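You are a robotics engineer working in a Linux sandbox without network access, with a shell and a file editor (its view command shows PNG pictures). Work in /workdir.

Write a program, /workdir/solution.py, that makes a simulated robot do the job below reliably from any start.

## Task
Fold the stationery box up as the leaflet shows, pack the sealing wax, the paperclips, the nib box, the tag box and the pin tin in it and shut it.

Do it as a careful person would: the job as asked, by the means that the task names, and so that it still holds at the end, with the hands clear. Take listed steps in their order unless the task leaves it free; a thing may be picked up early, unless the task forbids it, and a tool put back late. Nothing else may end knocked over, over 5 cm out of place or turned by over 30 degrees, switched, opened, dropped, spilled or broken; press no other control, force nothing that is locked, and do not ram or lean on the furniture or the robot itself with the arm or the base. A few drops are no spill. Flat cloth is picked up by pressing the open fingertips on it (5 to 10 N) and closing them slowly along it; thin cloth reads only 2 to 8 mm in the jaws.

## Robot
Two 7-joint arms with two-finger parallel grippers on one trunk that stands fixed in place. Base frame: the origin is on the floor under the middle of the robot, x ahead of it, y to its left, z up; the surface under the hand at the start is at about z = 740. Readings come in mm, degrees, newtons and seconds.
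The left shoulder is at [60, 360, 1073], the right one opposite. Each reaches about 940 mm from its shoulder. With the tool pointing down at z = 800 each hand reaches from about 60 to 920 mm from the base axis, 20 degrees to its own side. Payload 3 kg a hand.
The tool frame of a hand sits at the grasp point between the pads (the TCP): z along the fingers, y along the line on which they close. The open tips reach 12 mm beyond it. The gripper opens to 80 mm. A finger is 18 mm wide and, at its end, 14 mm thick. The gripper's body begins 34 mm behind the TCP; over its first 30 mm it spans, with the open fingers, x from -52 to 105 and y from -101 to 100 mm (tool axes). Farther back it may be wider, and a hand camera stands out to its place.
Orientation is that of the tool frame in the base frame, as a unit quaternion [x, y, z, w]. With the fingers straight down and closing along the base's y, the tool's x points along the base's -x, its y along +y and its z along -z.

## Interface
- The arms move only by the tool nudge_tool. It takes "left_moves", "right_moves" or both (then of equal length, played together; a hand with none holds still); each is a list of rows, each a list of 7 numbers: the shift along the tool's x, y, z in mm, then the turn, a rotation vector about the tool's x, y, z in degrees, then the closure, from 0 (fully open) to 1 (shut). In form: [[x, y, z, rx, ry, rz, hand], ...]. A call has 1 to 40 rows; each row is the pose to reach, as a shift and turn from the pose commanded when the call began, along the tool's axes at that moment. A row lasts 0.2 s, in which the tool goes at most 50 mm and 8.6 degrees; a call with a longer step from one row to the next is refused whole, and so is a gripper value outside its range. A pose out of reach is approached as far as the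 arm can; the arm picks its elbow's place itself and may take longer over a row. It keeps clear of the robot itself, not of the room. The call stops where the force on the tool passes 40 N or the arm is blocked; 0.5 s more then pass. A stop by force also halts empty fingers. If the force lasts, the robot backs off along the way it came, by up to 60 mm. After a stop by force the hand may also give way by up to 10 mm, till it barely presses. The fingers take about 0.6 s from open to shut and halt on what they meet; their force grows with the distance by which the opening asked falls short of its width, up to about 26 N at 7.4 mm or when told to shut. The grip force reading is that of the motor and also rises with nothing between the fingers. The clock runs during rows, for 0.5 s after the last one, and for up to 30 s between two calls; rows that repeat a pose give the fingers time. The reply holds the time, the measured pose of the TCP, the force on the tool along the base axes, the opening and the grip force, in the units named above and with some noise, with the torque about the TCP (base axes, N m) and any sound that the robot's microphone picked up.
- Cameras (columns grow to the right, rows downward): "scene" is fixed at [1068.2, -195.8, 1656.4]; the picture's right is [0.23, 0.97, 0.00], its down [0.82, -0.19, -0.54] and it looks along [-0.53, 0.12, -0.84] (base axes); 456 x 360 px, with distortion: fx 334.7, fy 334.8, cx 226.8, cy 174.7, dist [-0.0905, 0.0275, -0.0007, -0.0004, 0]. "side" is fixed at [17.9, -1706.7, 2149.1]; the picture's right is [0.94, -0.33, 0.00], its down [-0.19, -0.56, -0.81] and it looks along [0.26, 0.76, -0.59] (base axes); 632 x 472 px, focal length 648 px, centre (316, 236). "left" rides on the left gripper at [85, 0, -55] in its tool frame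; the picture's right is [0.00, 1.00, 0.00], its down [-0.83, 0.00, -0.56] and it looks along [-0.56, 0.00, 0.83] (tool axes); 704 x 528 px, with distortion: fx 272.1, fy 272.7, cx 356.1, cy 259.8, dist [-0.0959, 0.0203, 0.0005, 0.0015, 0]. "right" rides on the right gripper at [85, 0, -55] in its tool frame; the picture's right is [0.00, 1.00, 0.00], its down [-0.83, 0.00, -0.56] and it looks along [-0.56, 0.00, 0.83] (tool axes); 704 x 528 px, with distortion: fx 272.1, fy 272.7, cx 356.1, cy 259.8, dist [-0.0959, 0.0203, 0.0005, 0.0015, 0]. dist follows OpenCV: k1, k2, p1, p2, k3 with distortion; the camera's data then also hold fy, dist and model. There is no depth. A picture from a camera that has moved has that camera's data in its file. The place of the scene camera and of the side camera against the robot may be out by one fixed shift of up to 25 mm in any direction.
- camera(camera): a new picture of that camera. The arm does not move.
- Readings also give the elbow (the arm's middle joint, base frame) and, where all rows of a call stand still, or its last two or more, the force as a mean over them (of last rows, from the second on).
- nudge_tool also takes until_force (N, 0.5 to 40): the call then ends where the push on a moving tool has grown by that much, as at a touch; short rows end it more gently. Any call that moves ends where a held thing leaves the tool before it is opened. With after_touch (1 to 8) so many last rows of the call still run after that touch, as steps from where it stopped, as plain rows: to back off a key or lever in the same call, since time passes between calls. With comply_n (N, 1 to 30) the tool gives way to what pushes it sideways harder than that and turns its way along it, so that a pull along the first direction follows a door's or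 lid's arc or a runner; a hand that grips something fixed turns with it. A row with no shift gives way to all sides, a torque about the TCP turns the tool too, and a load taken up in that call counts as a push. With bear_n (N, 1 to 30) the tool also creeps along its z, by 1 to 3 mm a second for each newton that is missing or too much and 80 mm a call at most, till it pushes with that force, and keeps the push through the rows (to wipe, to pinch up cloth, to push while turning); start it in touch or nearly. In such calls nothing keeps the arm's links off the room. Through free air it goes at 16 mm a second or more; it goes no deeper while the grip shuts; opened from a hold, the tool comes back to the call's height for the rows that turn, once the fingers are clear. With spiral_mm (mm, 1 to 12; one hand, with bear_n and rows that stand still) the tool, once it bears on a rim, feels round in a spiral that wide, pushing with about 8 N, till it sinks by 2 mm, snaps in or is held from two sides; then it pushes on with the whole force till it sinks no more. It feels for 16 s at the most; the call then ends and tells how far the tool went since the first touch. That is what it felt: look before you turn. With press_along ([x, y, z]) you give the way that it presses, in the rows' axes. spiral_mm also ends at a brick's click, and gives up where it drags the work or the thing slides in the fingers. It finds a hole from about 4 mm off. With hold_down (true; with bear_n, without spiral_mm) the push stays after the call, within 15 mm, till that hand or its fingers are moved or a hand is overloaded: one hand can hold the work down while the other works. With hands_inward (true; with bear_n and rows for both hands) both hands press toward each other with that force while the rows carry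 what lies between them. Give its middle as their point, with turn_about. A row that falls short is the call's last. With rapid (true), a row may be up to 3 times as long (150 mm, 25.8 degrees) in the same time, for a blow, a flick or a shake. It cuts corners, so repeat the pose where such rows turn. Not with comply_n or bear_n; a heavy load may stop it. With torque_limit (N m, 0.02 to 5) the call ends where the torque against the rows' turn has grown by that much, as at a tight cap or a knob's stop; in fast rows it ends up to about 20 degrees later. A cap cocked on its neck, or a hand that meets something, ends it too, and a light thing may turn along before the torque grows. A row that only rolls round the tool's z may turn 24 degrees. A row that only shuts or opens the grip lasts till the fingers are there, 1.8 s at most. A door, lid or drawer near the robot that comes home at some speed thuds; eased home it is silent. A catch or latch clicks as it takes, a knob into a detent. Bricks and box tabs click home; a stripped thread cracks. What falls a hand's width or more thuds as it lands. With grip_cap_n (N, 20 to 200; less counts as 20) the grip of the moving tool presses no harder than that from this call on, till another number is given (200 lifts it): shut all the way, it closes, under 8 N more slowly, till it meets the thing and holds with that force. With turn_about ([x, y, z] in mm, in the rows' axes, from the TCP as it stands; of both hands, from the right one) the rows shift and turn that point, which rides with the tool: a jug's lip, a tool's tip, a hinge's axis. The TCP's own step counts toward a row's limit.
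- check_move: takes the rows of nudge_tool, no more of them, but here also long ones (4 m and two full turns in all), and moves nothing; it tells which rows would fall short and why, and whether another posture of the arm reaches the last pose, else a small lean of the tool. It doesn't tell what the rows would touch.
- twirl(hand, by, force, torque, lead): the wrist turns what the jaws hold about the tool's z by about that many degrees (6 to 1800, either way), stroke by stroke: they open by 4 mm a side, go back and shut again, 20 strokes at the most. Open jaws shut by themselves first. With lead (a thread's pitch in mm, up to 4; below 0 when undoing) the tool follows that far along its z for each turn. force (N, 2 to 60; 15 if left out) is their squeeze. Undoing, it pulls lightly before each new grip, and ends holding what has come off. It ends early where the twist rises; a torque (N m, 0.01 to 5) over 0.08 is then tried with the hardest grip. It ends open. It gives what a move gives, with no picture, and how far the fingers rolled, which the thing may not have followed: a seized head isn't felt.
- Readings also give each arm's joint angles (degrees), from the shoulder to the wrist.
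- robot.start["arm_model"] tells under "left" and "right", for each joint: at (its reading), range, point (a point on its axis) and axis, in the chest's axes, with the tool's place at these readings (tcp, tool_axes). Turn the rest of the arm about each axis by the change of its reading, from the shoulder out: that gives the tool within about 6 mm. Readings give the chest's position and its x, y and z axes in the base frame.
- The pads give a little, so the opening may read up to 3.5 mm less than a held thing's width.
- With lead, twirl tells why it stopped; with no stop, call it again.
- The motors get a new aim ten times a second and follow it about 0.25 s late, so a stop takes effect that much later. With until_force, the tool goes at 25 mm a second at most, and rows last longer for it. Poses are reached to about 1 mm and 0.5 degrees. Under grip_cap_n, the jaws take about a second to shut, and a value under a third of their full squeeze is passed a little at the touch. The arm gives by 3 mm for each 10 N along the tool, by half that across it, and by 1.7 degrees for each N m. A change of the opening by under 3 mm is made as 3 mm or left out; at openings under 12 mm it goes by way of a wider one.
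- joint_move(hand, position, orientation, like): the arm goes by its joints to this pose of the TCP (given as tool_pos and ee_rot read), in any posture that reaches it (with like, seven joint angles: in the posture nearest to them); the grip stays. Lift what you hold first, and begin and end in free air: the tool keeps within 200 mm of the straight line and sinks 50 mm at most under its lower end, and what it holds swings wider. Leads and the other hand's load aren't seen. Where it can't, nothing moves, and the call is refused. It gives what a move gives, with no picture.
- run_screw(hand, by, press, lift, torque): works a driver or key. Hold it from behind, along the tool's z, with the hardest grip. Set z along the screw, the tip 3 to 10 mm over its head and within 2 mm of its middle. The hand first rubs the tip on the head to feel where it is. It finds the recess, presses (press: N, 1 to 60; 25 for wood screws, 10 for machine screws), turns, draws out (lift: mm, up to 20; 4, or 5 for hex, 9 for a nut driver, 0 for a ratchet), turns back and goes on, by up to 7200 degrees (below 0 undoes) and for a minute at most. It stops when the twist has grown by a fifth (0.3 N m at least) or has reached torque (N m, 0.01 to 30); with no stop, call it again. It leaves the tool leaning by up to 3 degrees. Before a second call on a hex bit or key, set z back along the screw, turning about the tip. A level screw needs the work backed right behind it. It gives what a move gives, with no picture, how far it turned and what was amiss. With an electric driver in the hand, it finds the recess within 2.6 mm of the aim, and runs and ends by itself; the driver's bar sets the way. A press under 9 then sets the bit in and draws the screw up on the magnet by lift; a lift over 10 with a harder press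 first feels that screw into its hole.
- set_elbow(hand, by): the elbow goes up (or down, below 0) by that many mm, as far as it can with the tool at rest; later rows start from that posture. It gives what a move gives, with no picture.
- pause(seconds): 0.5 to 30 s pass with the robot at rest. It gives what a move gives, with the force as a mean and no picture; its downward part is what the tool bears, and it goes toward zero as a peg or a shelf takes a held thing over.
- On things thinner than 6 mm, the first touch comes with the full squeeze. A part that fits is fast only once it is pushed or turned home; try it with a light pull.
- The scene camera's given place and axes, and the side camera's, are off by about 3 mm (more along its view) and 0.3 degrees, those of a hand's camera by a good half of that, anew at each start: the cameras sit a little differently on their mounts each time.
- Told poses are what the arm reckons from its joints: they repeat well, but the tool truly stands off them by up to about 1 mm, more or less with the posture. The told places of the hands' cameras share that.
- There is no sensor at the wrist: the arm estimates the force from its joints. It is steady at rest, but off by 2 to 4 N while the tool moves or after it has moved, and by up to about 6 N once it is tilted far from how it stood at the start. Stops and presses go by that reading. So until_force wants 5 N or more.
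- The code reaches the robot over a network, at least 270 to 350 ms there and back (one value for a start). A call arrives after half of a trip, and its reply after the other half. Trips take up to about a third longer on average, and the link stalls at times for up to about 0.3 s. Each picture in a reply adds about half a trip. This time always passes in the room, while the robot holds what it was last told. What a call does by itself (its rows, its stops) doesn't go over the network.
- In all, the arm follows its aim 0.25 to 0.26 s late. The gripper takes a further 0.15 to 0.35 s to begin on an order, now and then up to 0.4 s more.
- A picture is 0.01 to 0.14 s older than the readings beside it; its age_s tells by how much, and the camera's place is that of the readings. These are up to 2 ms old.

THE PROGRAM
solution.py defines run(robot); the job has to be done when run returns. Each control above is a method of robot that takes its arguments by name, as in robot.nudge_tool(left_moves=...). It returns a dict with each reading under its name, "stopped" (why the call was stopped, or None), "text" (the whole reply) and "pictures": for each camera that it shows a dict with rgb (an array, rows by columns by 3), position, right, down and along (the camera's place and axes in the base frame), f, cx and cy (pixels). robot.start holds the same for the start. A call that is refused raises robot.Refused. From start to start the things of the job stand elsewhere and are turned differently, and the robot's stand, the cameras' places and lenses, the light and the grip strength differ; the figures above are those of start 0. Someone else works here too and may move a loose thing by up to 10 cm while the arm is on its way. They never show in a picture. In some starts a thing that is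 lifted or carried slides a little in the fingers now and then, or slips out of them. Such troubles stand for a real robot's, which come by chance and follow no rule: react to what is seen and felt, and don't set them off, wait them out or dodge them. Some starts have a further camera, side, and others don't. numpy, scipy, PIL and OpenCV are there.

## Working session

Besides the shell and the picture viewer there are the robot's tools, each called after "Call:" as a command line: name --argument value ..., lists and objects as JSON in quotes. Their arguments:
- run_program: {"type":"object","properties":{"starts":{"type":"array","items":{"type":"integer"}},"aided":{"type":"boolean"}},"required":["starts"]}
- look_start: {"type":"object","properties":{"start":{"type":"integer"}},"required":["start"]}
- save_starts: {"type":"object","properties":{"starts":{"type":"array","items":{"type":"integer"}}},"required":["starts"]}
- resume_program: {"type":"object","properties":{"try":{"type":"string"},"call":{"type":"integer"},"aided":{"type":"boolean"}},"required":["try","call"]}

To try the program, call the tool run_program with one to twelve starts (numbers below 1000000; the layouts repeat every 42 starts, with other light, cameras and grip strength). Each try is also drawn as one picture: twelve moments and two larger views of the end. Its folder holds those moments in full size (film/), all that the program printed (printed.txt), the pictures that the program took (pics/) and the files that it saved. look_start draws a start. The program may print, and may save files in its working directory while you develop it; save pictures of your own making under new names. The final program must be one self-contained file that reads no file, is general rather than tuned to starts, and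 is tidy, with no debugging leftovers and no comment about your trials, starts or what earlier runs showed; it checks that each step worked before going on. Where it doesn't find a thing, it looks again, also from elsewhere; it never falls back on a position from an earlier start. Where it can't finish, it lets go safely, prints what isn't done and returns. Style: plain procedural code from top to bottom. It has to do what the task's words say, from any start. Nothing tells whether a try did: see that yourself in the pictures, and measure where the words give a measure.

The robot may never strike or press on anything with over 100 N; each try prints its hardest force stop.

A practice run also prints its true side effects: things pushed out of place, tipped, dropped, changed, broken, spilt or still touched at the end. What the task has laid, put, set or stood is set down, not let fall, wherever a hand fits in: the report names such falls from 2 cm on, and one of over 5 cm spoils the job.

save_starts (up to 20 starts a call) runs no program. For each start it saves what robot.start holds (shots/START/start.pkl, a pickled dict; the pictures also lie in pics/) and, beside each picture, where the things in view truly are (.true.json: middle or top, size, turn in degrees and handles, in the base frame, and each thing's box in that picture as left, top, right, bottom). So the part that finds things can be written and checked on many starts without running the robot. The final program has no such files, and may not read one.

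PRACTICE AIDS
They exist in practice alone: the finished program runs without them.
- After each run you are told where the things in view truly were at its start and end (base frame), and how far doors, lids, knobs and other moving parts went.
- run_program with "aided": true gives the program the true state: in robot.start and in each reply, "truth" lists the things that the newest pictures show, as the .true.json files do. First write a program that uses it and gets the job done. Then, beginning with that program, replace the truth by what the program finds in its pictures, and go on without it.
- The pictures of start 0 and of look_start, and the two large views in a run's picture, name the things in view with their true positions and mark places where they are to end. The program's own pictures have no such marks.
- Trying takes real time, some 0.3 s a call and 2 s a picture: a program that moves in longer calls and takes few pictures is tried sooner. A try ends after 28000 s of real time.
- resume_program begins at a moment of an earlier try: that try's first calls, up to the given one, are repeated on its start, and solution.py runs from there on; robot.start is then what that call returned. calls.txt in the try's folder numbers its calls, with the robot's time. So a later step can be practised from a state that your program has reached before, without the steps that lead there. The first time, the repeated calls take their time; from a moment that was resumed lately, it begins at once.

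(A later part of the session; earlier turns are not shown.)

```bash
cd /workdir; cat src/*fold*
```

```text
# ----------------------------------------------------------------- folding

SETTING_TIME = 5.5
EDGE_HEIGHTS = 0, 0.4, -0.3, 0.8, 0
EDGE_PUSH = 11.5
HEEL, TOE = vec(-9, 0, 12), vec(9, 0, 12)

# A finger's way behind the rising lid: back wall's angle, lid's angle, distance along the lid.
LID_WAY = ((11, 1, 144), (20, 2, 142), (30, 8, 139), (45, 12, 135), (60, 15, 130), (75, 20, 130),
           (88, 24, 135))


def feel_table(end, y):
    """Finds at what height a hand reads the table, as it has to meet the thin edge of the card."""
    hand, axes = hand_at(end), attitude(end, near_side(), 15)
    pose = touching(y * EY, axes, part=corner(axes, -end - UP))
    hover({hand: pose})
    press(hand, pose, 6)
    job.level[hand] = np.clip(measured(hand).position[2] - pose.position[2], -1.5, 1.5)


def on_arc(hinge, out, axes, radius, angle):
    """The pose with the leading corner of the fingertips on an arc about a hinge.

    The arc starts on the table, but just over it on the near side, where the table's edge may lie.
    """
    cos, sin = cos_sin(angle)
    clearance = 0.5 if out @ near_side() > 0 else -0.3
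    height = job.level[hand_at(hinge * EY)] + clearance + job.edge_height
    point = hinge + radius * (cos * out + sin * UP) + height * max(cos, 0) * UP
    return touching(point, axes, part=corner(axes, -out - UP))


def reach_edge(hand, hinge, out, axes, length):
    pose = on_arc(hinge, out, axes, length + 6, 0)
    move(hand, raised(pose, 8), step=20, rest=1)
    sync(hand)
    move(hand, pose, step=3, rest=1)


def lift_edge(hand, hinge, out, axes, length, angle):
    """Pushes a fingertip's corner into the edge of a flat panel and lifts the panel by it."""
    reach_edge(hand, hinge, out, axes, length)
    unloaded, depth = vec(*job.reply[hand + '_force']), 6
    move(hand, on_arc(hinge - depth * out, out, axes, length, 0), step=2, rest=1)
    push = (job.reply[hand + '_force'] - unloaded) @ frame_of(job.box)[1] @ out
    depth += np.clip((EDGE_PUSH - push) / 1.6, 0, 6)
    move(hand, on_arc(hinge - depth * out, out, axes, length, 0), step=2, rest=1)
    move(hand, *(on_arc(hinge - np.interp(a, (34, 60), (depth, 4.5)) * out, out, axes, length, a)
                 for a in np.linspace(0, angle, angle // 5 + 2)), step=6, rest=1)
    move(hand, on_arc(hinge, out, axes, length + 12, angle), step=10)


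def fold_up(panel, hand, hinge, out, axes, length, angle, stance):
    """Bends a flat panel up and over to the angle while the other hand holds the card down."""
    holder = other(hand)
    hover({holder: standing(*stance), hand: on_arc(hinge, out, axes, length + 6, 0)})
    press(holder, standing(*stance), 25)
    lift_edge(hand, hinge, out, axes, length, 34)
    look({panel: max(job.box.get(panel, 0), 10)})
    reach_edge(hand, hinge, out, axes, length)
    arc = [on_arc(hinge, out, axes, length - np.interp(a, (60, 110), (6, 8)), a)
           for a in np.linspace(2, angle, angle // 6 + 1)]
    move(hand, arc[0], step=3)
    move(hand, *arc[1:], step=7)
    wait(SETTING_TIME)
    move(hand, *(on_arc(hinge, out, axes, length - 8, a) for a in (130, 110, 90)),
         on_arc(hinge, out, axes, length + 12, 35), step=14)


def fold_side(out):
    if out @ near_side() > 0:
        lean, stance = 22, (-25 * out + 70 * EY, attitude(-out), 80)
    else:
        lean, stance = 15, (-45 * out + 45 * EY, attitude(EY, EY, 20), 80)
    fold_up(panel_name('side', out), hand_at(-EY), SIDE_X * out - 66 * EY, out,
            attitude(near_side(), -EY, lean), SIDE_LENGTH, 158, stance)
    job.box.update({panel_name(kind, out): -19 for kind in ('front ear', 'back ear')})


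def fold_wing(out):
    if out @ near_side() > 0:
        lean, stance = 22, (-20 * out + 116 * EY, attitude(-out), 80)
    else:
        lean, stance = 15, (-50 * out + 155 * EY, attitude(-EY, -EY, 20), 80)
    fold_up(panel_name('wing', out), hand_at(EY), WING_X * out + 254 * EY, out,
            attitude(near_side(), EY, lean), WING_LENGTH, 158, stance)


def fold_flap():
    """Leaves the flap short of square, so that it will press on the front wall and hold the lid."""
    fold_up('flap', hand_at(EY), FLAP_Y * EY, EY, attitude(EY, near_side(), 15), FLAP_LENGTH, 134,
            (155 * EY, attitude(-EY, -EY, 12), 80))


def on_ear(out, end, angle):
    """The pose that pushes on the outer face of an ear standing at that angle."""
    axes = attitude(near_side(), unit(3 * out + 10 * end), 21)
    up, inward = (turn(np.cross(UP, out), 5) @ way for way in (UP, -out))
    cos, sin = cos_sin(angle)
    radius = np.interp(angle, (0, 89, 90, 140), (48, 44, 26, 30))
    point = (SIDE_X * out + EAR_Y * end + CARD / 2 * UP + 16 * up
             + radius * (sin * inward + cos * end) + CARD / 2 * (sin * end - cos * inward))
    return touching(point, axes, part=corner(axes, UP - end + (-out if angle < 90 else out)))


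def fold_ears(kind, end):
    hand, holder = hand_at(end), hand_at(-end)
    stance = -155 * end, attitude(-end, -end, 15), 72
    hover({holder: standing(*stance), hand: on_ear(near_side(), end, -40)})
    press(holder, standing(*stance), 16)
    for out in (near_side(), -near_side()):
        path = [on_ear(out, end, angle) for angle in range(-40, 151, 10)]
        move(hand, above(path[0], 85), path[0])
        move(hand, *path, step=10)
        wait(SETTING_TIME)
        move(hand, *path[-2:8:-2], raised(path[8], 55), step=14)


def on_inner_wall(front, bend, radius):
    """A point on the outer face of the inner wall, which is bent that far from the front wall."""
    def way(angle):
        return turn(-EX, angle) @ -EY

    return (-WALL_Y * EY + CARD / 2 * UP + WALL_LENGTH * way(front)
            + ROLL_WIDTH * way(front + min(88, bend - 12))
            + radius * way(front + bend) + CARD / 2 * way(front + bend - 90))


def square_sides(hand):
    """Pushes both sides upright again, so that the front wall can roll over their ears."""
    axes = attitude(-EY, -EY, 15)
    for out in (-near_side(), near_side()):
        outside, upright = (touching(x * out + vec(0, -62, 36), axes,
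                                     part=corner(axes, -out) * vec(0, 1, 1)) for x in (118, 98))
        move(hand, above(outside, 95), outside)
        move(hand, upright, step=3, rest=3)
        move(hand, outside, above(outside, 95), step=14)


def raise_front_wall():
    """Lifts the inner wall's edge, then pushes the front wall up and the inner wall over the ears."""
    hand, holder = hand_at(-EY), hand_at(EY)
    stance = 50 * EY, attitude(EY, EY, 12), 80
    edge = -131 * EY, -EY, attitude(-EY, near_side(), 16), 52.5
    hover({holder: standing(*stance), hand: on_arc(*edge, 0)})
    press(holder, standing(*stance), 23)
    square_sides(hand)
    move(hand, above(on_arc(*edge, 0), 80))
    lift_edge(hand, *edge, 60)
    look({'roll': 18})
    leaning = attitude(-EY, -EY, 22)
    move(hand, touching(vec(0, -192, 50), leaning, part=HEEL),
         touching(vec(0, -188, 12), leaning, part=HEEL))
    move(hand, *(touching(on_inner_wall(front, bend, radius), attitude(-EY, -EY, lean),
                          part=HEEL if bend < 100 else TOE)
                 for front, bend, radius, lean in (
                     (0, 25, 34, 22), (5, 42, 31, 22), (20, 48, 31, 22), (45, 48, 31, 22),
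                     (70, 50, 32, 22), (82, 55, 33, 22), (84, 70, 36, 22), (84, 85, 40, 20),
                     (84, 96, 44, 15), (84, 110, 27, 10), (84, 125, 27, 10), (84, 140, 27, 10))),
         step=4)
    wait(2)
    axes = attitude(-EY, -EY, 10)
    move(hand, *(touching(on_inner_wall(80, bend, 30), axes, part=TOE) for bend in (130, 100, 60)),
         touching(vec(0, -70, 110), axes), step=10)


def pushing_inner_wall(front, bend, radius, width):
    """The pose with the inner finger on the inner wall and the other outside the front wall."""
    axes = attitude(near_side())
    inner_finger = vec(0, axes[1, 1] * (width / 2 + 14 * (bend <= 92)), 12)
    return touching(on_inner_wall(front, bend, radius), axes, width, inner_finger)


def pushing_front_wall(y, z, lean, width):
    """The pose with the outer finger's pad at that place and the other over the inner wall."""
    axes = attitude(near_side(), -EY, lean)
    return touching(vec(0, y, z), axes, width, vec(0, -np.sign(axes[1, 1]) * width / 2, 12))


def way_astride():
    """The way that brings the fingers astride the front wall, with the inner wall rolled down.

    An inner wall that has been rolled before is too limp to take the front wall up with it.
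    """
    if job.rolled:
        return [pushing_front_wall(*place) for place in (
            (-125, 28, 28, 80), (-106, 33, 28, 80), (-96, 39, 28, 80), (-86, 42, 28, 80),
            (-86, 42, 28, 46), (-86, 42, 0, 41), (-86, 31, 0, 38))]
    return [pushing_inner_wall(*place) for place in (
        (52, 60, 43, 60), (55, 85, 43, 60), (70, 88, 43, 60), (88, 92, 44, 60), (88, 110, 33, 55),
        (88, 130, 35, 45))]


def lock_inner_wall():
    """Straddles the front wall, squeezes the inner wall down and rocks it till its tabs click."""
    hand, holder = hand_at(-EY), hand_at(EY)
    stance = 105 * EY, attitude(EY, EY, 15), 30
    start, *way = way_astride()
    hover({holder: standing(*stance), hand: above(start, 125)})
    press(holder, standing(*stance), 12)
    move(hand, start, step=15)
    try:
        for pose in (*way, pushing_inner_wall(88, 150, 38, 32)):
            squeeze(hand, pose, step=5, rest=1)
        job.rolled = True
        squeeze(hand, pushing_front_wall(-83, 16, 0, 22), step=3)
        squeeze(hand, pushing_front_wall(-75, 16, 0, 0), step=2, rest=8)
        for leans in ((10, -4), (12, -5), (14, -6), (16, -6), (16, -6)):
            for lean in leans:
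                squeeze(hand, pushing_front_wall(-76, 16, lean, 0), step=1, rest=3)
            if job.clicks >= 2:
                return
        raise Trouble('the tabs did not click')
    finally:
        set_width(hand, 28 if job.clicks else 80)
        if not job.clicks:
            move(hand, pushing_front_wall(-108, max(in_box(job.aim[hand].position)[2], 30), 0, 80),
                 step=5)


def on_lid(back, lid, radius, inside=-CARD / 2):
    """A point that far along the lid and that far inside it, with its hinges at these angles."""
    return (WALL_Y * EY + CARD / 2 * UP + turn(EX, back) @ (WALL_LENGTH * EY)
            + turn(EX, back + lid) @ vec(0, radius, inside))


def behind_lid(back, lid, radius):
    return touching(on_lid(back, lid, radius), attitude(EY, EY, 22), part=HEEL)


def on_side_wall():
    return touching(SIDE_X * near_side() + vec(0, -46, 33), attitude(-EY, -EY, 30), 24)


def pinch(hand, pose):
    move(hand, raised(pose, 35), step=30)
    move(hand, pose, step=8)
    if not 1.5 < set_width(hand, 0) < 6:
        raise Trouble('the fingers missed the card')


def lift_lid(hand):
    """Lifts the lid off the table by a wing, so that a finger can get behind it."""
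    def on_wing(back, lid, lean, inside=24, width=0):
        return touching(WING_X * near_side() + on_lid(back, lid, 110, inside),
                        attitude(EY, EY, lean), width, vec(0, 0, 2))

    move(hand, above(on_wing(0, 0, 12, width=32), 100))
    pinch(hand, on_wing(0, 0, 12, width=32))
    move(hand, on_wing(5, 8, 5), on_wing(15, 15, -3), on_wing(28, 18, -10), on_wing(40, 18, -15),
         step=8)
    wait(4)
    move(hand, on_wing(24, 10, -8), step=8)
    set_width(hand, 32)
    move(hand, on_wing(24, 10, -8, 70, 32), above(on_wing(24, 10, -8, 70, 32), 190),
         above(behind_lid(6, 0, 168), 190))


def raise_back_wall():
    hand, holder = hand_at(EY), hand_at(-EY)
    hover({holder: on_side_wall(), hand: above(behind_lid(6, 0, 168), over_the_box())})
    pinch(holder, on_side_wall())
    if job.box.get('back', 0) < 12:
        lift_lid(hand)
    move(hand, behind_lid(6, 0, 168))
    move(hand, *(behind_lid(*place) for place in LID_WAY), step=8, rest=3)
    move(hand, *(behind_lid(*place) for place in LID_WAY[:0:-1]), step=14)
    set_width(holder, 24)


def fold(action, angles, *arguments):
    """Repeats a folding step till it runs to its end and the cameras find its panels at the angles.

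    Each time the fingertip meets the card's edge at another height. Card cannot stay much beyond
    these angles, though a panel that is seen edge on may look so.
    """
    for height in EDGE_HEIGHTS:
        job.edge_height = height
        make_room(room_for_folding(job.box))
        smooth = attempt(action, *arguments)
        look_from_home(angles)
        job.box.update({panel: min(job.box[panel], angle + 4) for panel, angle in angles.items()})
        wrong = [panel for panel, angle in angles.items() if job.box[panel] < angle - 12]
        if smooth and not wrong:
            return
    if wrong:
        raise Trouble(f"the {wrong[0].rstrip('+-')} panel does not stay folded")


def fold_box():
    far_then_near = -near_side(), near_side()
    for end, y in ((-EY, -195), (EY, 335)):
        fold(feel_table, {}, end, y)
    for out in far_then_near:
        fold(fold_side, {panel_name('side', out): 88}, out)
    for kind, end in (('front ear', -EY), ('back ear', EY)):
        fold(fold_ears, {kind + '+': 88, kind + '-': 88}, kind, end)
    fold(raise_front_wall, {'front': 51, 'roll': 55, 'inner': 17})
    fold(lock_inner_wall, {'front': 90, 'roll': 80, 'inner': 99})
    if not job.clicks:
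        raise Trouble('the tabs do not click home')
    for out in far_then_near:
        fold(fold_wing, {panel_name('wing', out): 91}, out)
    fold(fold_flap, {'flap': 78})
    fold(raise_back_wall, {'back': 42, 'lid': 6})
```

```bash
cd /workdir
cat src/10_model.py
```

```text
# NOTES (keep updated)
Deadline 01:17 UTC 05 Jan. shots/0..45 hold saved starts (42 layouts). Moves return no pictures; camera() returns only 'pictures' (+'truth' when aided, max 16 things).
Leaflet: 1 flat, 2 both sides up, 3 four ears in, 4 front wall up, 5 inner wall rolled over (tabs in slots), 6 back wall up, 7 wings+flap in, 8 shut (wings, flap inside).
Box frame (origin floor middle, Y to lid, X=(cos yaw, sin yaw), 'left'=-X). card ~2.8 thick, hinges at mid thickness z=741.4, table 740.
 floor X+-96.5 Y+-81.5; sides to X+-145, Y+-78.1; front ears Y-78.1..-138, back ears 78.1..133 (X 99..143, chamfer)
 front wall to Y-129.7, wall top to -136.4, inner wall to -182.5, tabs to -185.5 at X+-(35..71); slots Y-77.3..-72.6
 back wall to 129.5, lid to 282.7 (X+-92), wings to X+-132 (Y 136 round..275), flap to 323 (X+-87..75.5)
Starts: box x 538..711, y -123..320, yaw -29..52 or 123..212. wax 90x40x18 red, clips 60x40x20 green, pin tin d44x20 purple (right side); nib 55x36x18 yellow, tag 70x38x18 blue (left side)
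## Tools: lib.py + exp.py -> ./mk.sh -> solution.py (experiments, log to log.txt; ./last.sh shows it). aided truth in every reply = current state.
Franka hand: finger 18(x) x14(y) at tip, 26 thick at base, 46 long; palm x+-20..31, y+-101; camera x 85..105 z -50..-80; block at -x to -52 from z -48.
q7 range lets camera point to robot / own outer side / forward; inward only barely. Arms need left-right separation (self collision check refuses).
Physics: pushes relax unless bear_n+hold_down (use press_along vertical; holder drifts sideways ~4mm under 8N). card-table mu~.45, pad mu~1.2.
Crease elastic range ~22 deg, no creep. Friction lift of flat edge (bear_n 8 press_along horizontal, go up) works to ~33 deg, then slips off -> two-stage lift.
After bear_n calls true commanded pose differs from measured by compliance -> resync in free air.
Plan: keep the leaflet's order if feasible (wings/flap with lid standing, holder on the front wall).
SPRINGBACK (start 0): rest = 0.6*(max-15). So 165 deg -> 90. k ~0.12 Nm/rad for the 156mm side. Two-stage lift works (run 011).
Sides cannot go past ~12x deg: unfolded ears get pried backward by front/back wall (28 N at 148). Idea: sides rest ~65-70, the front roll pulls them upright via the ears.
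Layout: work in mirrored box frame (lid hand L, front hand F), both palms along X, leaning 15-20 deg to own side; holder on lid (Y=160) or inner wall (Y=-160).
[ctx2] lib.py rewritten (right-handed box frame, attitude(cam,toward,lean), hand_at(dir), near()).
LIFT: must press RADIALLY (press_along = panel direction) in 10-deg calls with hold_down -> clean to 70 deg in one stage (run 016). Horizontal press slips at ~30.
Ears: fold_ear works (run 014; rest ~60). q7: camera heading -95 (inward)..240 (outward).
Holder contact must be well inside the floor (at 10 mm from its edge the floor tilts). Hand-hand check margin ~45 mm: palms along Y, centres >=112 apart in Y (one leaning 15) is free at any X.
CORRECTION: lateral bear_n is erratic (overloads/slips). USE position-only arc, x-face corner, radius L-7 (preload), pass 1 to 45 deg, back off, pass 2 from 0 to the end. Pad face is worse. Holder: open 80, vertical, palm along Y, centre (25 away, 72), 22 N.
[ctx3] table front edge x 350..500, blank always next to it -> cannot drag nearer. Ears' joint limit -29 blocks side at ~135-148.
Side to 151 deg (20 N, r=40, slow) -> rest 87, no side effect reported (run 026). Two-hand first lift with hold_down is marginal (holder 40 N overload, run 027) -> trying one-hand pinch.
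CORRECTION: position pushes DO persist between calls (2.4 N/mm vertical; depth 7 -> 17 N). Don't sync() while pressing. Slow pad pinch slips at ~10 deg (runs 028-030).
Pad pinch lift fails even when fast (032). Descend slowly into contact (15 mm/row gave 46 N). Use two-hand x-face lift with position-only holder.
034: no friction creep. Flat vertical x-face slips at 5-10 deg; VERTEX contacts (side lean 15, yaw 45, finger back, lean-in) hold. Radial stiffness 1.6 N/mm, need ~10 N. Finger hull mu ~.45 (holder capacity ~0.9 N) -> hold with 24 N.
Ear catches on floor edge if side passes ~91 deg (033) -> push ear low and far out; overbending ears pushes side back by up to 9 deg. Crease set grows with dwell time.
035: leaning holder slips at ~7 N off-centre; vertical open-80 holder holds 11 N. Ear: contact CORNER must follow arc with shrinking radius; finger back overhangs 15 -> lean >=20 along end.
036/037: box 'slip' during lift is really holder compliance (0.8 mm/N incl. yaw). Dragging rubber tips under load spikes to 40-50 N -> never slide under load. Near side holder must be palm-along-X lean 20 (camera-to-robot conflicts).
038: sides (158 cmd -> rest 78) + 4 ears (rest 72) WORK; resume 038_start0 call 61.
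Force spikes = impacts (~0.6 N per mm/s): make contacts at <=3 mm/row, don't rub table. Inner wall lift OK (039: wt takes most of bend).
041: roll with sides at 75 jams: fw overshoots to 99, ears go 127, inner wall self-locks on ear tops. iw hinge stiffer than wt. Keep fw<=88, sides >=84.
[ctx4] dwell>=5s gives rest=0.6*max.
"""Folds the stationery box, packs the five things in it and shuts it.

The hand cameras find the table, the blank and the things. Things that lie in
the way are put aside and the blank is slid square in front of the robot. One
hand then holds the card while the other folds it. Card springs back, so each
crease is bent further than it is to stand. After every step both cameras
measure the box again, and a step that did not take is repeated.

Box frame: the origin is on the table under the middle of the box's floor, y
runs toward the lid and z up. Lengths are in mm, angles in degrees.
"""
from collections import namedtuple
from contextlib import suppress
from functools import partial
from itertools import product
from types import SimpleNamespace

import cv2
import numpy as np
from scipy import ndimage
from scipy.spatial import ConvexHull
from scipy.spatial.transform import Rotation

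EX, EY, UP = np.eye(3)
SIDE_OF = {'left': 1, 'right': -1}
TABLE = 740.0
CARD = 2.8

# Hinge lines and panel lengths of the flat blank.
SIDE_X, SIDE_LENGTH = 96.5, 48.5
EAR_Y = 78.1
WALL_Y, WALL_LENGTH = 81.5, 48.1
ROLL_WIDTH = 6.7
LID_LENGTH = 153.2
WING_X, WING_LENGTH = 92.0, 40.0
FLAP_Y, FLAP_LENGTH = 282.7, 40.3

# name: parent, a point of the hinge, the way out from the hinge, outline.
# Names that end in + or - are the mirrored panels at positive and negative x.
PANELS = {
    'floor': (None, (0, 0), (0, 1), [(96.5, -81.5), (96.5, 81.5)]),
    'front': ('floor', (0, -81.5), (0, -1), [(97, -81.5), (97, -129.7)]),
    'roll': ('front', (0, -129.7), (0, -1), [(95, -129.7), (95, -136.4)]),
    'inner': ('roll', (0, -136.4), (0, -1), [(94, -136.4), (91, -182.5)]),
    'back': ('floor', (0, 81.5), (0, 1), [(97, 81.5), (97, 129.5)]),
    'lid': ('back', (0, 129.5), (0, 1), [(92, 129.5), (92, 282.7)]),
    'flap': ('lid', (0, 282.7), (0, 1), [(87, 282.7), (75.5, 323)]),
    'side+': ('floor', (96.5, 0), (1, 0),
              [(96.5, -78.1), (145, -78.1), (145, 78.1), (96.5, 78.1)]),
    'front ear+': ('side+', (0, -78.1), (0, -1),
                   [(99, -78.1), (143, -78.1), (143, -119), (133, -138), (100, -138)]),
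    'back ear+': ('side+', (0, 78.1), (0, 1),
                  [(99, 78.1), (143, 78.1), (143, 115), (133, 134), (100, 134)]),
    'tab+': ('inner', (0, -182.5), (0, -1),
             [(35, -182.5), (71, -182.5), (70, -185.5), (36, -185.5)]),
    'wing+': ('lid', (92, 0), (1, 0),
              [(92, 136), (101, 139), (110, 146), (120, 158), (132, 180), (132, 261), (92, 276)]),
}

# name: length, width, height.
THINGS = {
    'sealing wax': (90, 40, 18),
    'paperclips': (60, 40, 20),
    'nib box': (55, 36, 18),
    'tag box': (70, 38, 18),
    'pin tin': (44, 44, 20),
}

# The hand in its own axes: a finger's corners from its pad, and the spans of palm and camera.
FINGER = ((9, 0, 12), (9, 14, 12), (10.5, 23, -17), (10.5, 26, -36), (10.5, 0, -36))
BLOCKS = (((-21, 21), (-101, 101), (-36, -60)), ((-52, 105), (-30, 30), (-49, -80)))

Pose = namedtuple('Pose', 'position axes width')
Grip = namedtuple('Grip', 'score room size pose')

job = SimpleNamespace()


class Trouble(Exception):
    """A step did not go as it should."""


class Slip(Trouble):
    """A move ended because the fingers lost their hold."""


# ---------------------------------------------------------------- geometry

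def vec(*values):
    return np.array(values, float)


def unit(v):
    return v / np.linalg.norm(v)


def cos_sin(angle):
    return np.cos(np.radians(angle)), np.sin(np.radians(angle))


def turn(axis, angle):
    return cv2.Rodrigues(np.radians(angle) * np.array(axis, float))[0]


def panel_name(kind, out):
    return kind + ('+' if out[0] > 0 else '-')


def all_panels():
    """The panels of the whole blank: name, parent, hinge point, hinge axis, corners."""
    panels = []
    for name, (parent, hinge, out, outline) in PANELS.items():
        paired = name.endswith('+')
        if not paired:
            outline = outline + [(-x, y) for x, y in outline]
        for sign, mark in ((1, '+'), (-1, '-'))[:1 + paired]:
            corners = np.array([(sign * x, y, z) for x, y in outline for z in (0, CARD)])
            panels.append((name.replace('+', mark), parent and parent.replace('+', mark),
                           vec(sign * hinge[0], hinge[1], CARD / 2),
                           np.cross(vec(sign * out[0], out[1], 0), UP), corners))
    return panels


BLANK = all_panels()


def frame_of(state):
    """The origin and axes of the box, or the middle and axes of a thing."""
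    axes = turn(UP, state['yaw']) @ turn(EY, state.get('pitch', 0)) @ turn(EX, state.get('bank', 0))
    return vec(state['x'], state['y'], TABLE + state.get('z', 0)), axes


def in_base(state, points):
    origin, axes = frame_of(state)
    return origin + np.array(points) @ axes.T


def in_box(points):
    origin, axes = frame_of(job.box)
    return (points - origin) @ axes


def solids_of(name, state):
    """The corners, in the base frame, of the convex solids that make up the box or a thing."""
    if name in THINGS:
        if name == 'pin tin':
            outline = [cos_sin(angle) for angle in range(0, 360, 15)]
        else:
            outline = [(1, 1), (1, -1), (-1, -1), (-1, 1)]
        return [in_base(state, [vec(x, y, z) * THINGS[name] / 2 for x, y in outline for z in (-1, 1)])]
    frames, solids = {None: frame_of(state)}, []
    for panel, parent, hinge, axis, corners in BLANK:
        origin, axes = frames[parent]
        folded = axes @ turn(axis, state.get(panel, 0))
        frames[panel] = origin + (axes - folded) @ hinge, folded
        solids.append(frames[panel][0] + corners @ folded.T)
    return solids


def hand_solids(pose):
    """The corners of the two fingers, the palm and the camera."""
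    fingers = [[(front * x, side * (pose.width / 2 + y), z) for x, y, z in FINGER for front in (-1, 1)]
               for side in (-1, 1)]
    blocks = [list(product(*spans)) for spans in BLOCKS]
    return [pose.position + np.array(solid) @ pose.axes.T for solid in fingers + blocks]


def room_between(solids, obstacles):
    """How far the solids keep at least from the obstacles' hulls; below 0 if they overlap."""
    def beyond(one, another):
        planes = another.equations
        return (one.points @ planes[:, :3].T + planes[:, 3]).min(axis=0).max()

    return min(max(beyond(hull, obstacle), beyond(obstacle, hull))
               for hull in map(ConvexHull, solids) for obstacle in obstacles)
```

```bash
cd /workdir; cat src/30_motion.py; cat build.py; ls | tr '\n' ' ' | cut -c1-2500
```

```text
# ------------------------------------------------------------------ motion

TIP = vec(0, 0, 12)
GRIP_FORCE = 25
HOME_POSTURE = vec(5, -4, 10, 133, 0, 51, 15)


def attitude(camera, toward=EX, lean=0):
    """Tool axes with the fingers down and the camera on one side, the hand leaning over."""
    return turn(np.cross(UP, toward), lean) @ np.column_stack([camera, np.cross(camera, UP), -UP])


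def corner(axes, direction, width=0):
    """The corner of the fingertips that lies farthest in a direction."""
    corners = [vec(x, y * (14 + width / 2), 12) for x in (-9, 9) for y in (-1, 1)]
    return max(corners, key=lambda point: direction @ axes @ point)


def touching(point, axes, width=0, part=TIP):
    """The pose that puts a part of the fingers at a point of the box frame."""
    origin, box_axes = frame_of(job.box)
    return Pose(origin + box_axes @ (point - axes @ part), box_axes @ axes, width)


def standing(point, axes, width):
    """The pose that stands the fingertips on the flat card around a point."""
    lowest = (axes @ (corner(axes, -UP, width) - TIP))[2]
    return touching(point + (CARD - lowest) * UP, axes, width)


def raised(pose, by):
    return pose._replace(position=pose.position + by * UP)


def above(pose, height):
    return raised(pose, max(0, TABLE + height - pose.position[2]))


def hand_at(end):
    """The hand on whose side an end of the box lies."""
    return 'left' if (frame_of(job.box)[1] @ end)[1] > 0 else 'right'


def near_side():
    return -EX * np.sign(frame_of(job.box)[1][0, 0])


def measured(hand):
    return Pose(vec(*job.reply[hand + '_tool_pos']),
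                Rotation.from_quat(job.reply[hand + '_ee_rot']).as_matrix(),
                job.reply[hand + '_grip_width'])


def sync(*hands):
    """Takes the measured poses as the commanded ones; the hands must be free of load."""
    for hand in hands:
        job.aim[hand] = measured(hand)._replace(width=job.aim[hand].width)


def poses_along(hand, path, step):
    """Poses about a step apart along the path. Quick moves ease into each of its poses.

    In a half turn the camera goes round the outside, as the wrist cannot turn it inward.
    """
    poses, start = [], job.aim[hand]
    for end in path:
        way = end.position - start.position
        twist = Rotation.from_matrix(end.axes @ start.axes.T).as_rotvec(degrees=True)
        halfway = turn(twist, 0.5) @ start.axes
        if np.linalg.norm(twist) > 120 and SIDE_OF[hand] * halfway[1, 0] < -0.5:
            twist -= 360 * unit(twist)
        count = int(max(np.linalg.norm(way) / step, np.linalg.norm(twist) / min(step, 8))) + 1
        paces = [1] * count
        if step >= 15 and np.linalg.norm(way) > 5:
            paces[-1:] = 0.55, 0.27, 0.13, 0.05
        poses += [Pose(start.position + part * way, turn(twist, part) @ start.axes, end.width)
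                  for part in np.cumsum(paces) / count]
        start = end
    return poses


def row_to(pose, start):
    shift = start.axes.T @ (pose.position - start.position)
    twist = Rotation.from_matrix(start.axes.T @ pose.axes).as_rotvec(degrees=True)
    return [float(value) for value in (*shift, *twist, max(1 - pose.width / 80, 0))]


def move_both(paths, step=44, rest=0, **options):
    """Moves the hands along their paths; returns whether a touch that was felt for ended it."""
    tracks = {hand: poses_along(hand, path, step) for hand, path in paths.items()}
    count = max(map(len, tracks.values())) + rest
    for first in range(0, count, 40):
        part = {hand: (poses + count * poses[-1:])[first:min(first + 40, count)]
                for hand, poses in tracks.items()}
        rows = {hand + '_moves': [row_to(pose, job.aim[hand]) for pose in poses]
                for hand, poses in part.items()}
        try:
            job.reply = job.robot.nudge_tool(**rows, **options)
        except job.robot.Refused as refusal:
            raise Trouble(refusal) from None
        job.aim.update({hand: poses[-1] for hand, poses in part.items()})
        job.clicks += job.reply['text'].count('click')
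        why = job.reply['stopped'] or ('out of reach' if 'out of reach' in job.reply['text'] else '')
        if why:
            sync(*SIDE_OF)
            if 'as much as was asked' in why:
                return True
            wait(1)
            raise (Slip if 'left the tool' in why else Trouble)(why)
    return False


def move(hand, *path, **options):
    return move_both({hand: path}, **options)


def squeeze(hand, pose, **options):
    """Moves a hand that has card in its fingers while the other hand holds the box down.

    Card that gives way ends the move and the other hand's push, so both are taken up again.
    """
    holding = job.aim[other(hand)]
    for _ in range(4):
        try:
            return move(hand, pose, **options)
        except Slip:
            move(other(hand), holding, step=1.5)
    raise Trouble('the fingers keep losing their hold')


def set_width(hand, width):
    """Opens or shuts the fingers, going on if springy card ends the call early."""
    for _ in range(3):
        try:
            move(hand, job.aim[hand]._replace(width=width), rest=3)
            return measured(hand).width
        except Trouble:
            continue
    raise Trouble('the fingers are blocked')


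def wait(seconds):
    job.reply = job.robot.pause(seconds=seconds)
    job.clicks += job.reply['text'].count('click')


def attempt(action, *arguments):
    """Does a step and tells whether it ran to its end."""
    try:
        action(*arguments)
    except Trouble as trouble:
        print(f'A step broke off: {trouble}.')
        return False
    return True


def press(hand, pose, force):
    """Sets the fingertips down gently and leaves them pressing with about that force."""
    move(hand, raised(pose, 4), step=30, rest=1)
    sync(hand)
    unloaded, depth = job.reply[hand + '_force'][2], force / 2.5
    for _ in range(3):
        move(hand, raised(pose, -depth), step=1.5, rest=1)
        missing = force - (job.reply[hand + '_force'][2] - unloaded)
        if abs(missing) < 3:
            break
        depth += np.clip(missing / 2.4, -4, 4)
    if abs(measured(hand).position[2] - pose.position[2]) > 4:
        raise Trouble('the fingers did not land on the card')


def lower(hand, pose):
    """Comes down to the pose, feeling for what is in the way; tells how far it stayed over it."""
    move(hand, raised(pose, 5), step=5, until_force=11)
    move(hand, pose, step=2, until_force=11)
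    return job.aim[hand].position[2] - pose.position[2]


def let_go(hand):
    set_width(hand, measured(hand).width + 7)
    move(hand, raised(job.aim[hand], 30), step=8)


def release(hand):
    """Lets go of the card, or sets a thing down on what lies under it, if the hand holds either."""
    if job.aim[hand].width == 0 and measured(hand).width > 1.5:
        if measured(hand).width > 14:
            lower(hand, raised(job.aim[hand], TABLE + 16 - job.aim[hand].position[2]))
        let_go(hand)


def other(hand):
    return 'left' if hand == 'right' else 'right'


def home_of(hand, clear_of=None):
    """A pose from which the camera overlooks the work, out of the way of the other hand's pose."""
    side = SIDE_OF[hand]
    out = max(230, side * clear_of.position[1] + 350) if clear_of else 230
    return Pose(vec(540, side * out, TABLE + 265), attitude(-EX), 80)


def over_the_box():
    return np.vstack(solids_of('box', job.box))[:, 2].max() - TABLE + 35


def passing_height(start, end):
    """A height at which the fingers, and a thing in them, pass over the box on this way."""
    corners = np.vstack(solids_of('box', job.box))
    gaps = np.linalg.norm((corners[:, None] - np.linspace(start, end, 20))[..., :2], axis=2)
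    return corners[gaps.min(axis=1) < 125, 2].max(initial=TABLE + 20) - TABLE + 35


def go_home():
    """Empties the hands and lifts them clear to their homes; a hand far out comes in last."""
    for hand in SIDE_OF:
        release(hand)
    for rise in (max(130, over_the_box()), 230, 265):
        high = {hand: above(job.aim[hand], rise) for hand in SIDE_OF}
        try:
            move_both({hand: [pose] if abs(pose.position[1]) > 300 else [pose, home_of(hand)]
                       for hand, pose in high.items()})
            move_both({hand: [home_of(hand)] for hand in SIDE_OF})
            break
        except Trouble:
            continue
    else:
        raise Trouble('the hands cannot get clear')
    for hand in SIDE_OF:
        if np.abs(job.reply[hand + '_joint angles'] - HOME_POSTURE).max() > 25:
            job.reply = job.robot.joint_move(
                hand=hand, position=home_of(hand).position.tolist(), like=HOME_POSTURE.tolist(),
                orientation=Rotation.from_matrix(home_of(hand).axes).as_quat().tolist())
    sync(*SIDE_OF)


def hover(poses):
    """Brings the hands over their poses and makes sure that the box is still under them."""
    move_both({hand: [above(pose, 100)] for hand, pose in poses.items()})
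    sync(*poses)
    before = frame_of(job.box)[0]
    look()
    if np.linalg.norm(frame_of(job.box)[0] - before) > 15:
        raise Trouble('the box has moved')

#!/usr/bin/env python3
"""build.py [final] [truth] [main=file] [from=run:call]"""
import sys,glob,pickle,base64,zlib
a=dict((x.split('=')+[1])[:2] for x in sys.argv[1:])
s=''.join(open(f).read() for f in sorted(glob.glob('/workdir/src/*.py')))
if 'final' not in a:
    s+=open('/workdir/dev.py').read()+f"USE_TRUTH={'truth' in a}\n"; r=None
    if 'from' in a:
        d,n=a['from'].split(':'); st=pickle.load(open(glob.glob(f'/workdir/runs/{d}*')[0]+'/states.pkl','rb'))
        r=base64.b64encode(zlib.compress(pickle.dumps((int(n),st[int(n)]))))
    s+=f'RESUME={r!r}\n'
    if 'main' in a: s+=open(a['main']).read()
compile(s,'s','exec'); open('/workdir/solution.py','w').write(s)
import ast,builtins
src=''.join(open(f).read() for f in sorted(glob.glob('/workdir/src/*.py'))); import symtable
top=symtable.symtable(src,'s','exec'); known={x.get_name() for x in top.get_symbols() if x.is_assigned() or x.is_imported() or x.is_namespace()}; used=set()
def walk(t):
    for x in t.get_symbols():
        if x.is_referenced() and (x.is_global() or t is top): used.add(x.get_name())
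    for c in t.get_children(): walk(c)
walk(top)
if used-known-set(dir(builtins)): print('UNDEFINED',used-known-set(dir(builtins)))
if known-used-{'run'}: print('unused',known-used-{'run'})
long=[k+1 for k,l in enumerate(src.split('\n')) if len(l)>105]
if long: print('long lines',long)
NOTES.md brief.sh build.py data.py dev.py e.py ed.py errs.sh exp.py exp_049.py exp_056.py exp_059.py exp_061.py exp_070.py exp_front.py exp_front2.py exp_sides.py geo.py last.sh lay.py lib.py lib_old.py lifts.py lifts2.py lifts3.py m_arm.py m_drag.py m_drop.py m_edge.py m_edge2.py m_edge3.py m_edge4.py m_front.py m_lock.py m_pack.py m_place.py m_slip.py m_tip.py m_under.py mk.sh mont.py packed_109.png packed_montage.py packopt.py peaks.py pics runs shots solution.py solution_100.py solution_108.py src src_077 src_091 src_094 src_096 src_099 src_100 src_106 src_107 src_108 start0 summ.py t1.py td.py te.py th.py tl.py to.py tp.py ts.py tt.py tv.py tw.py 
```

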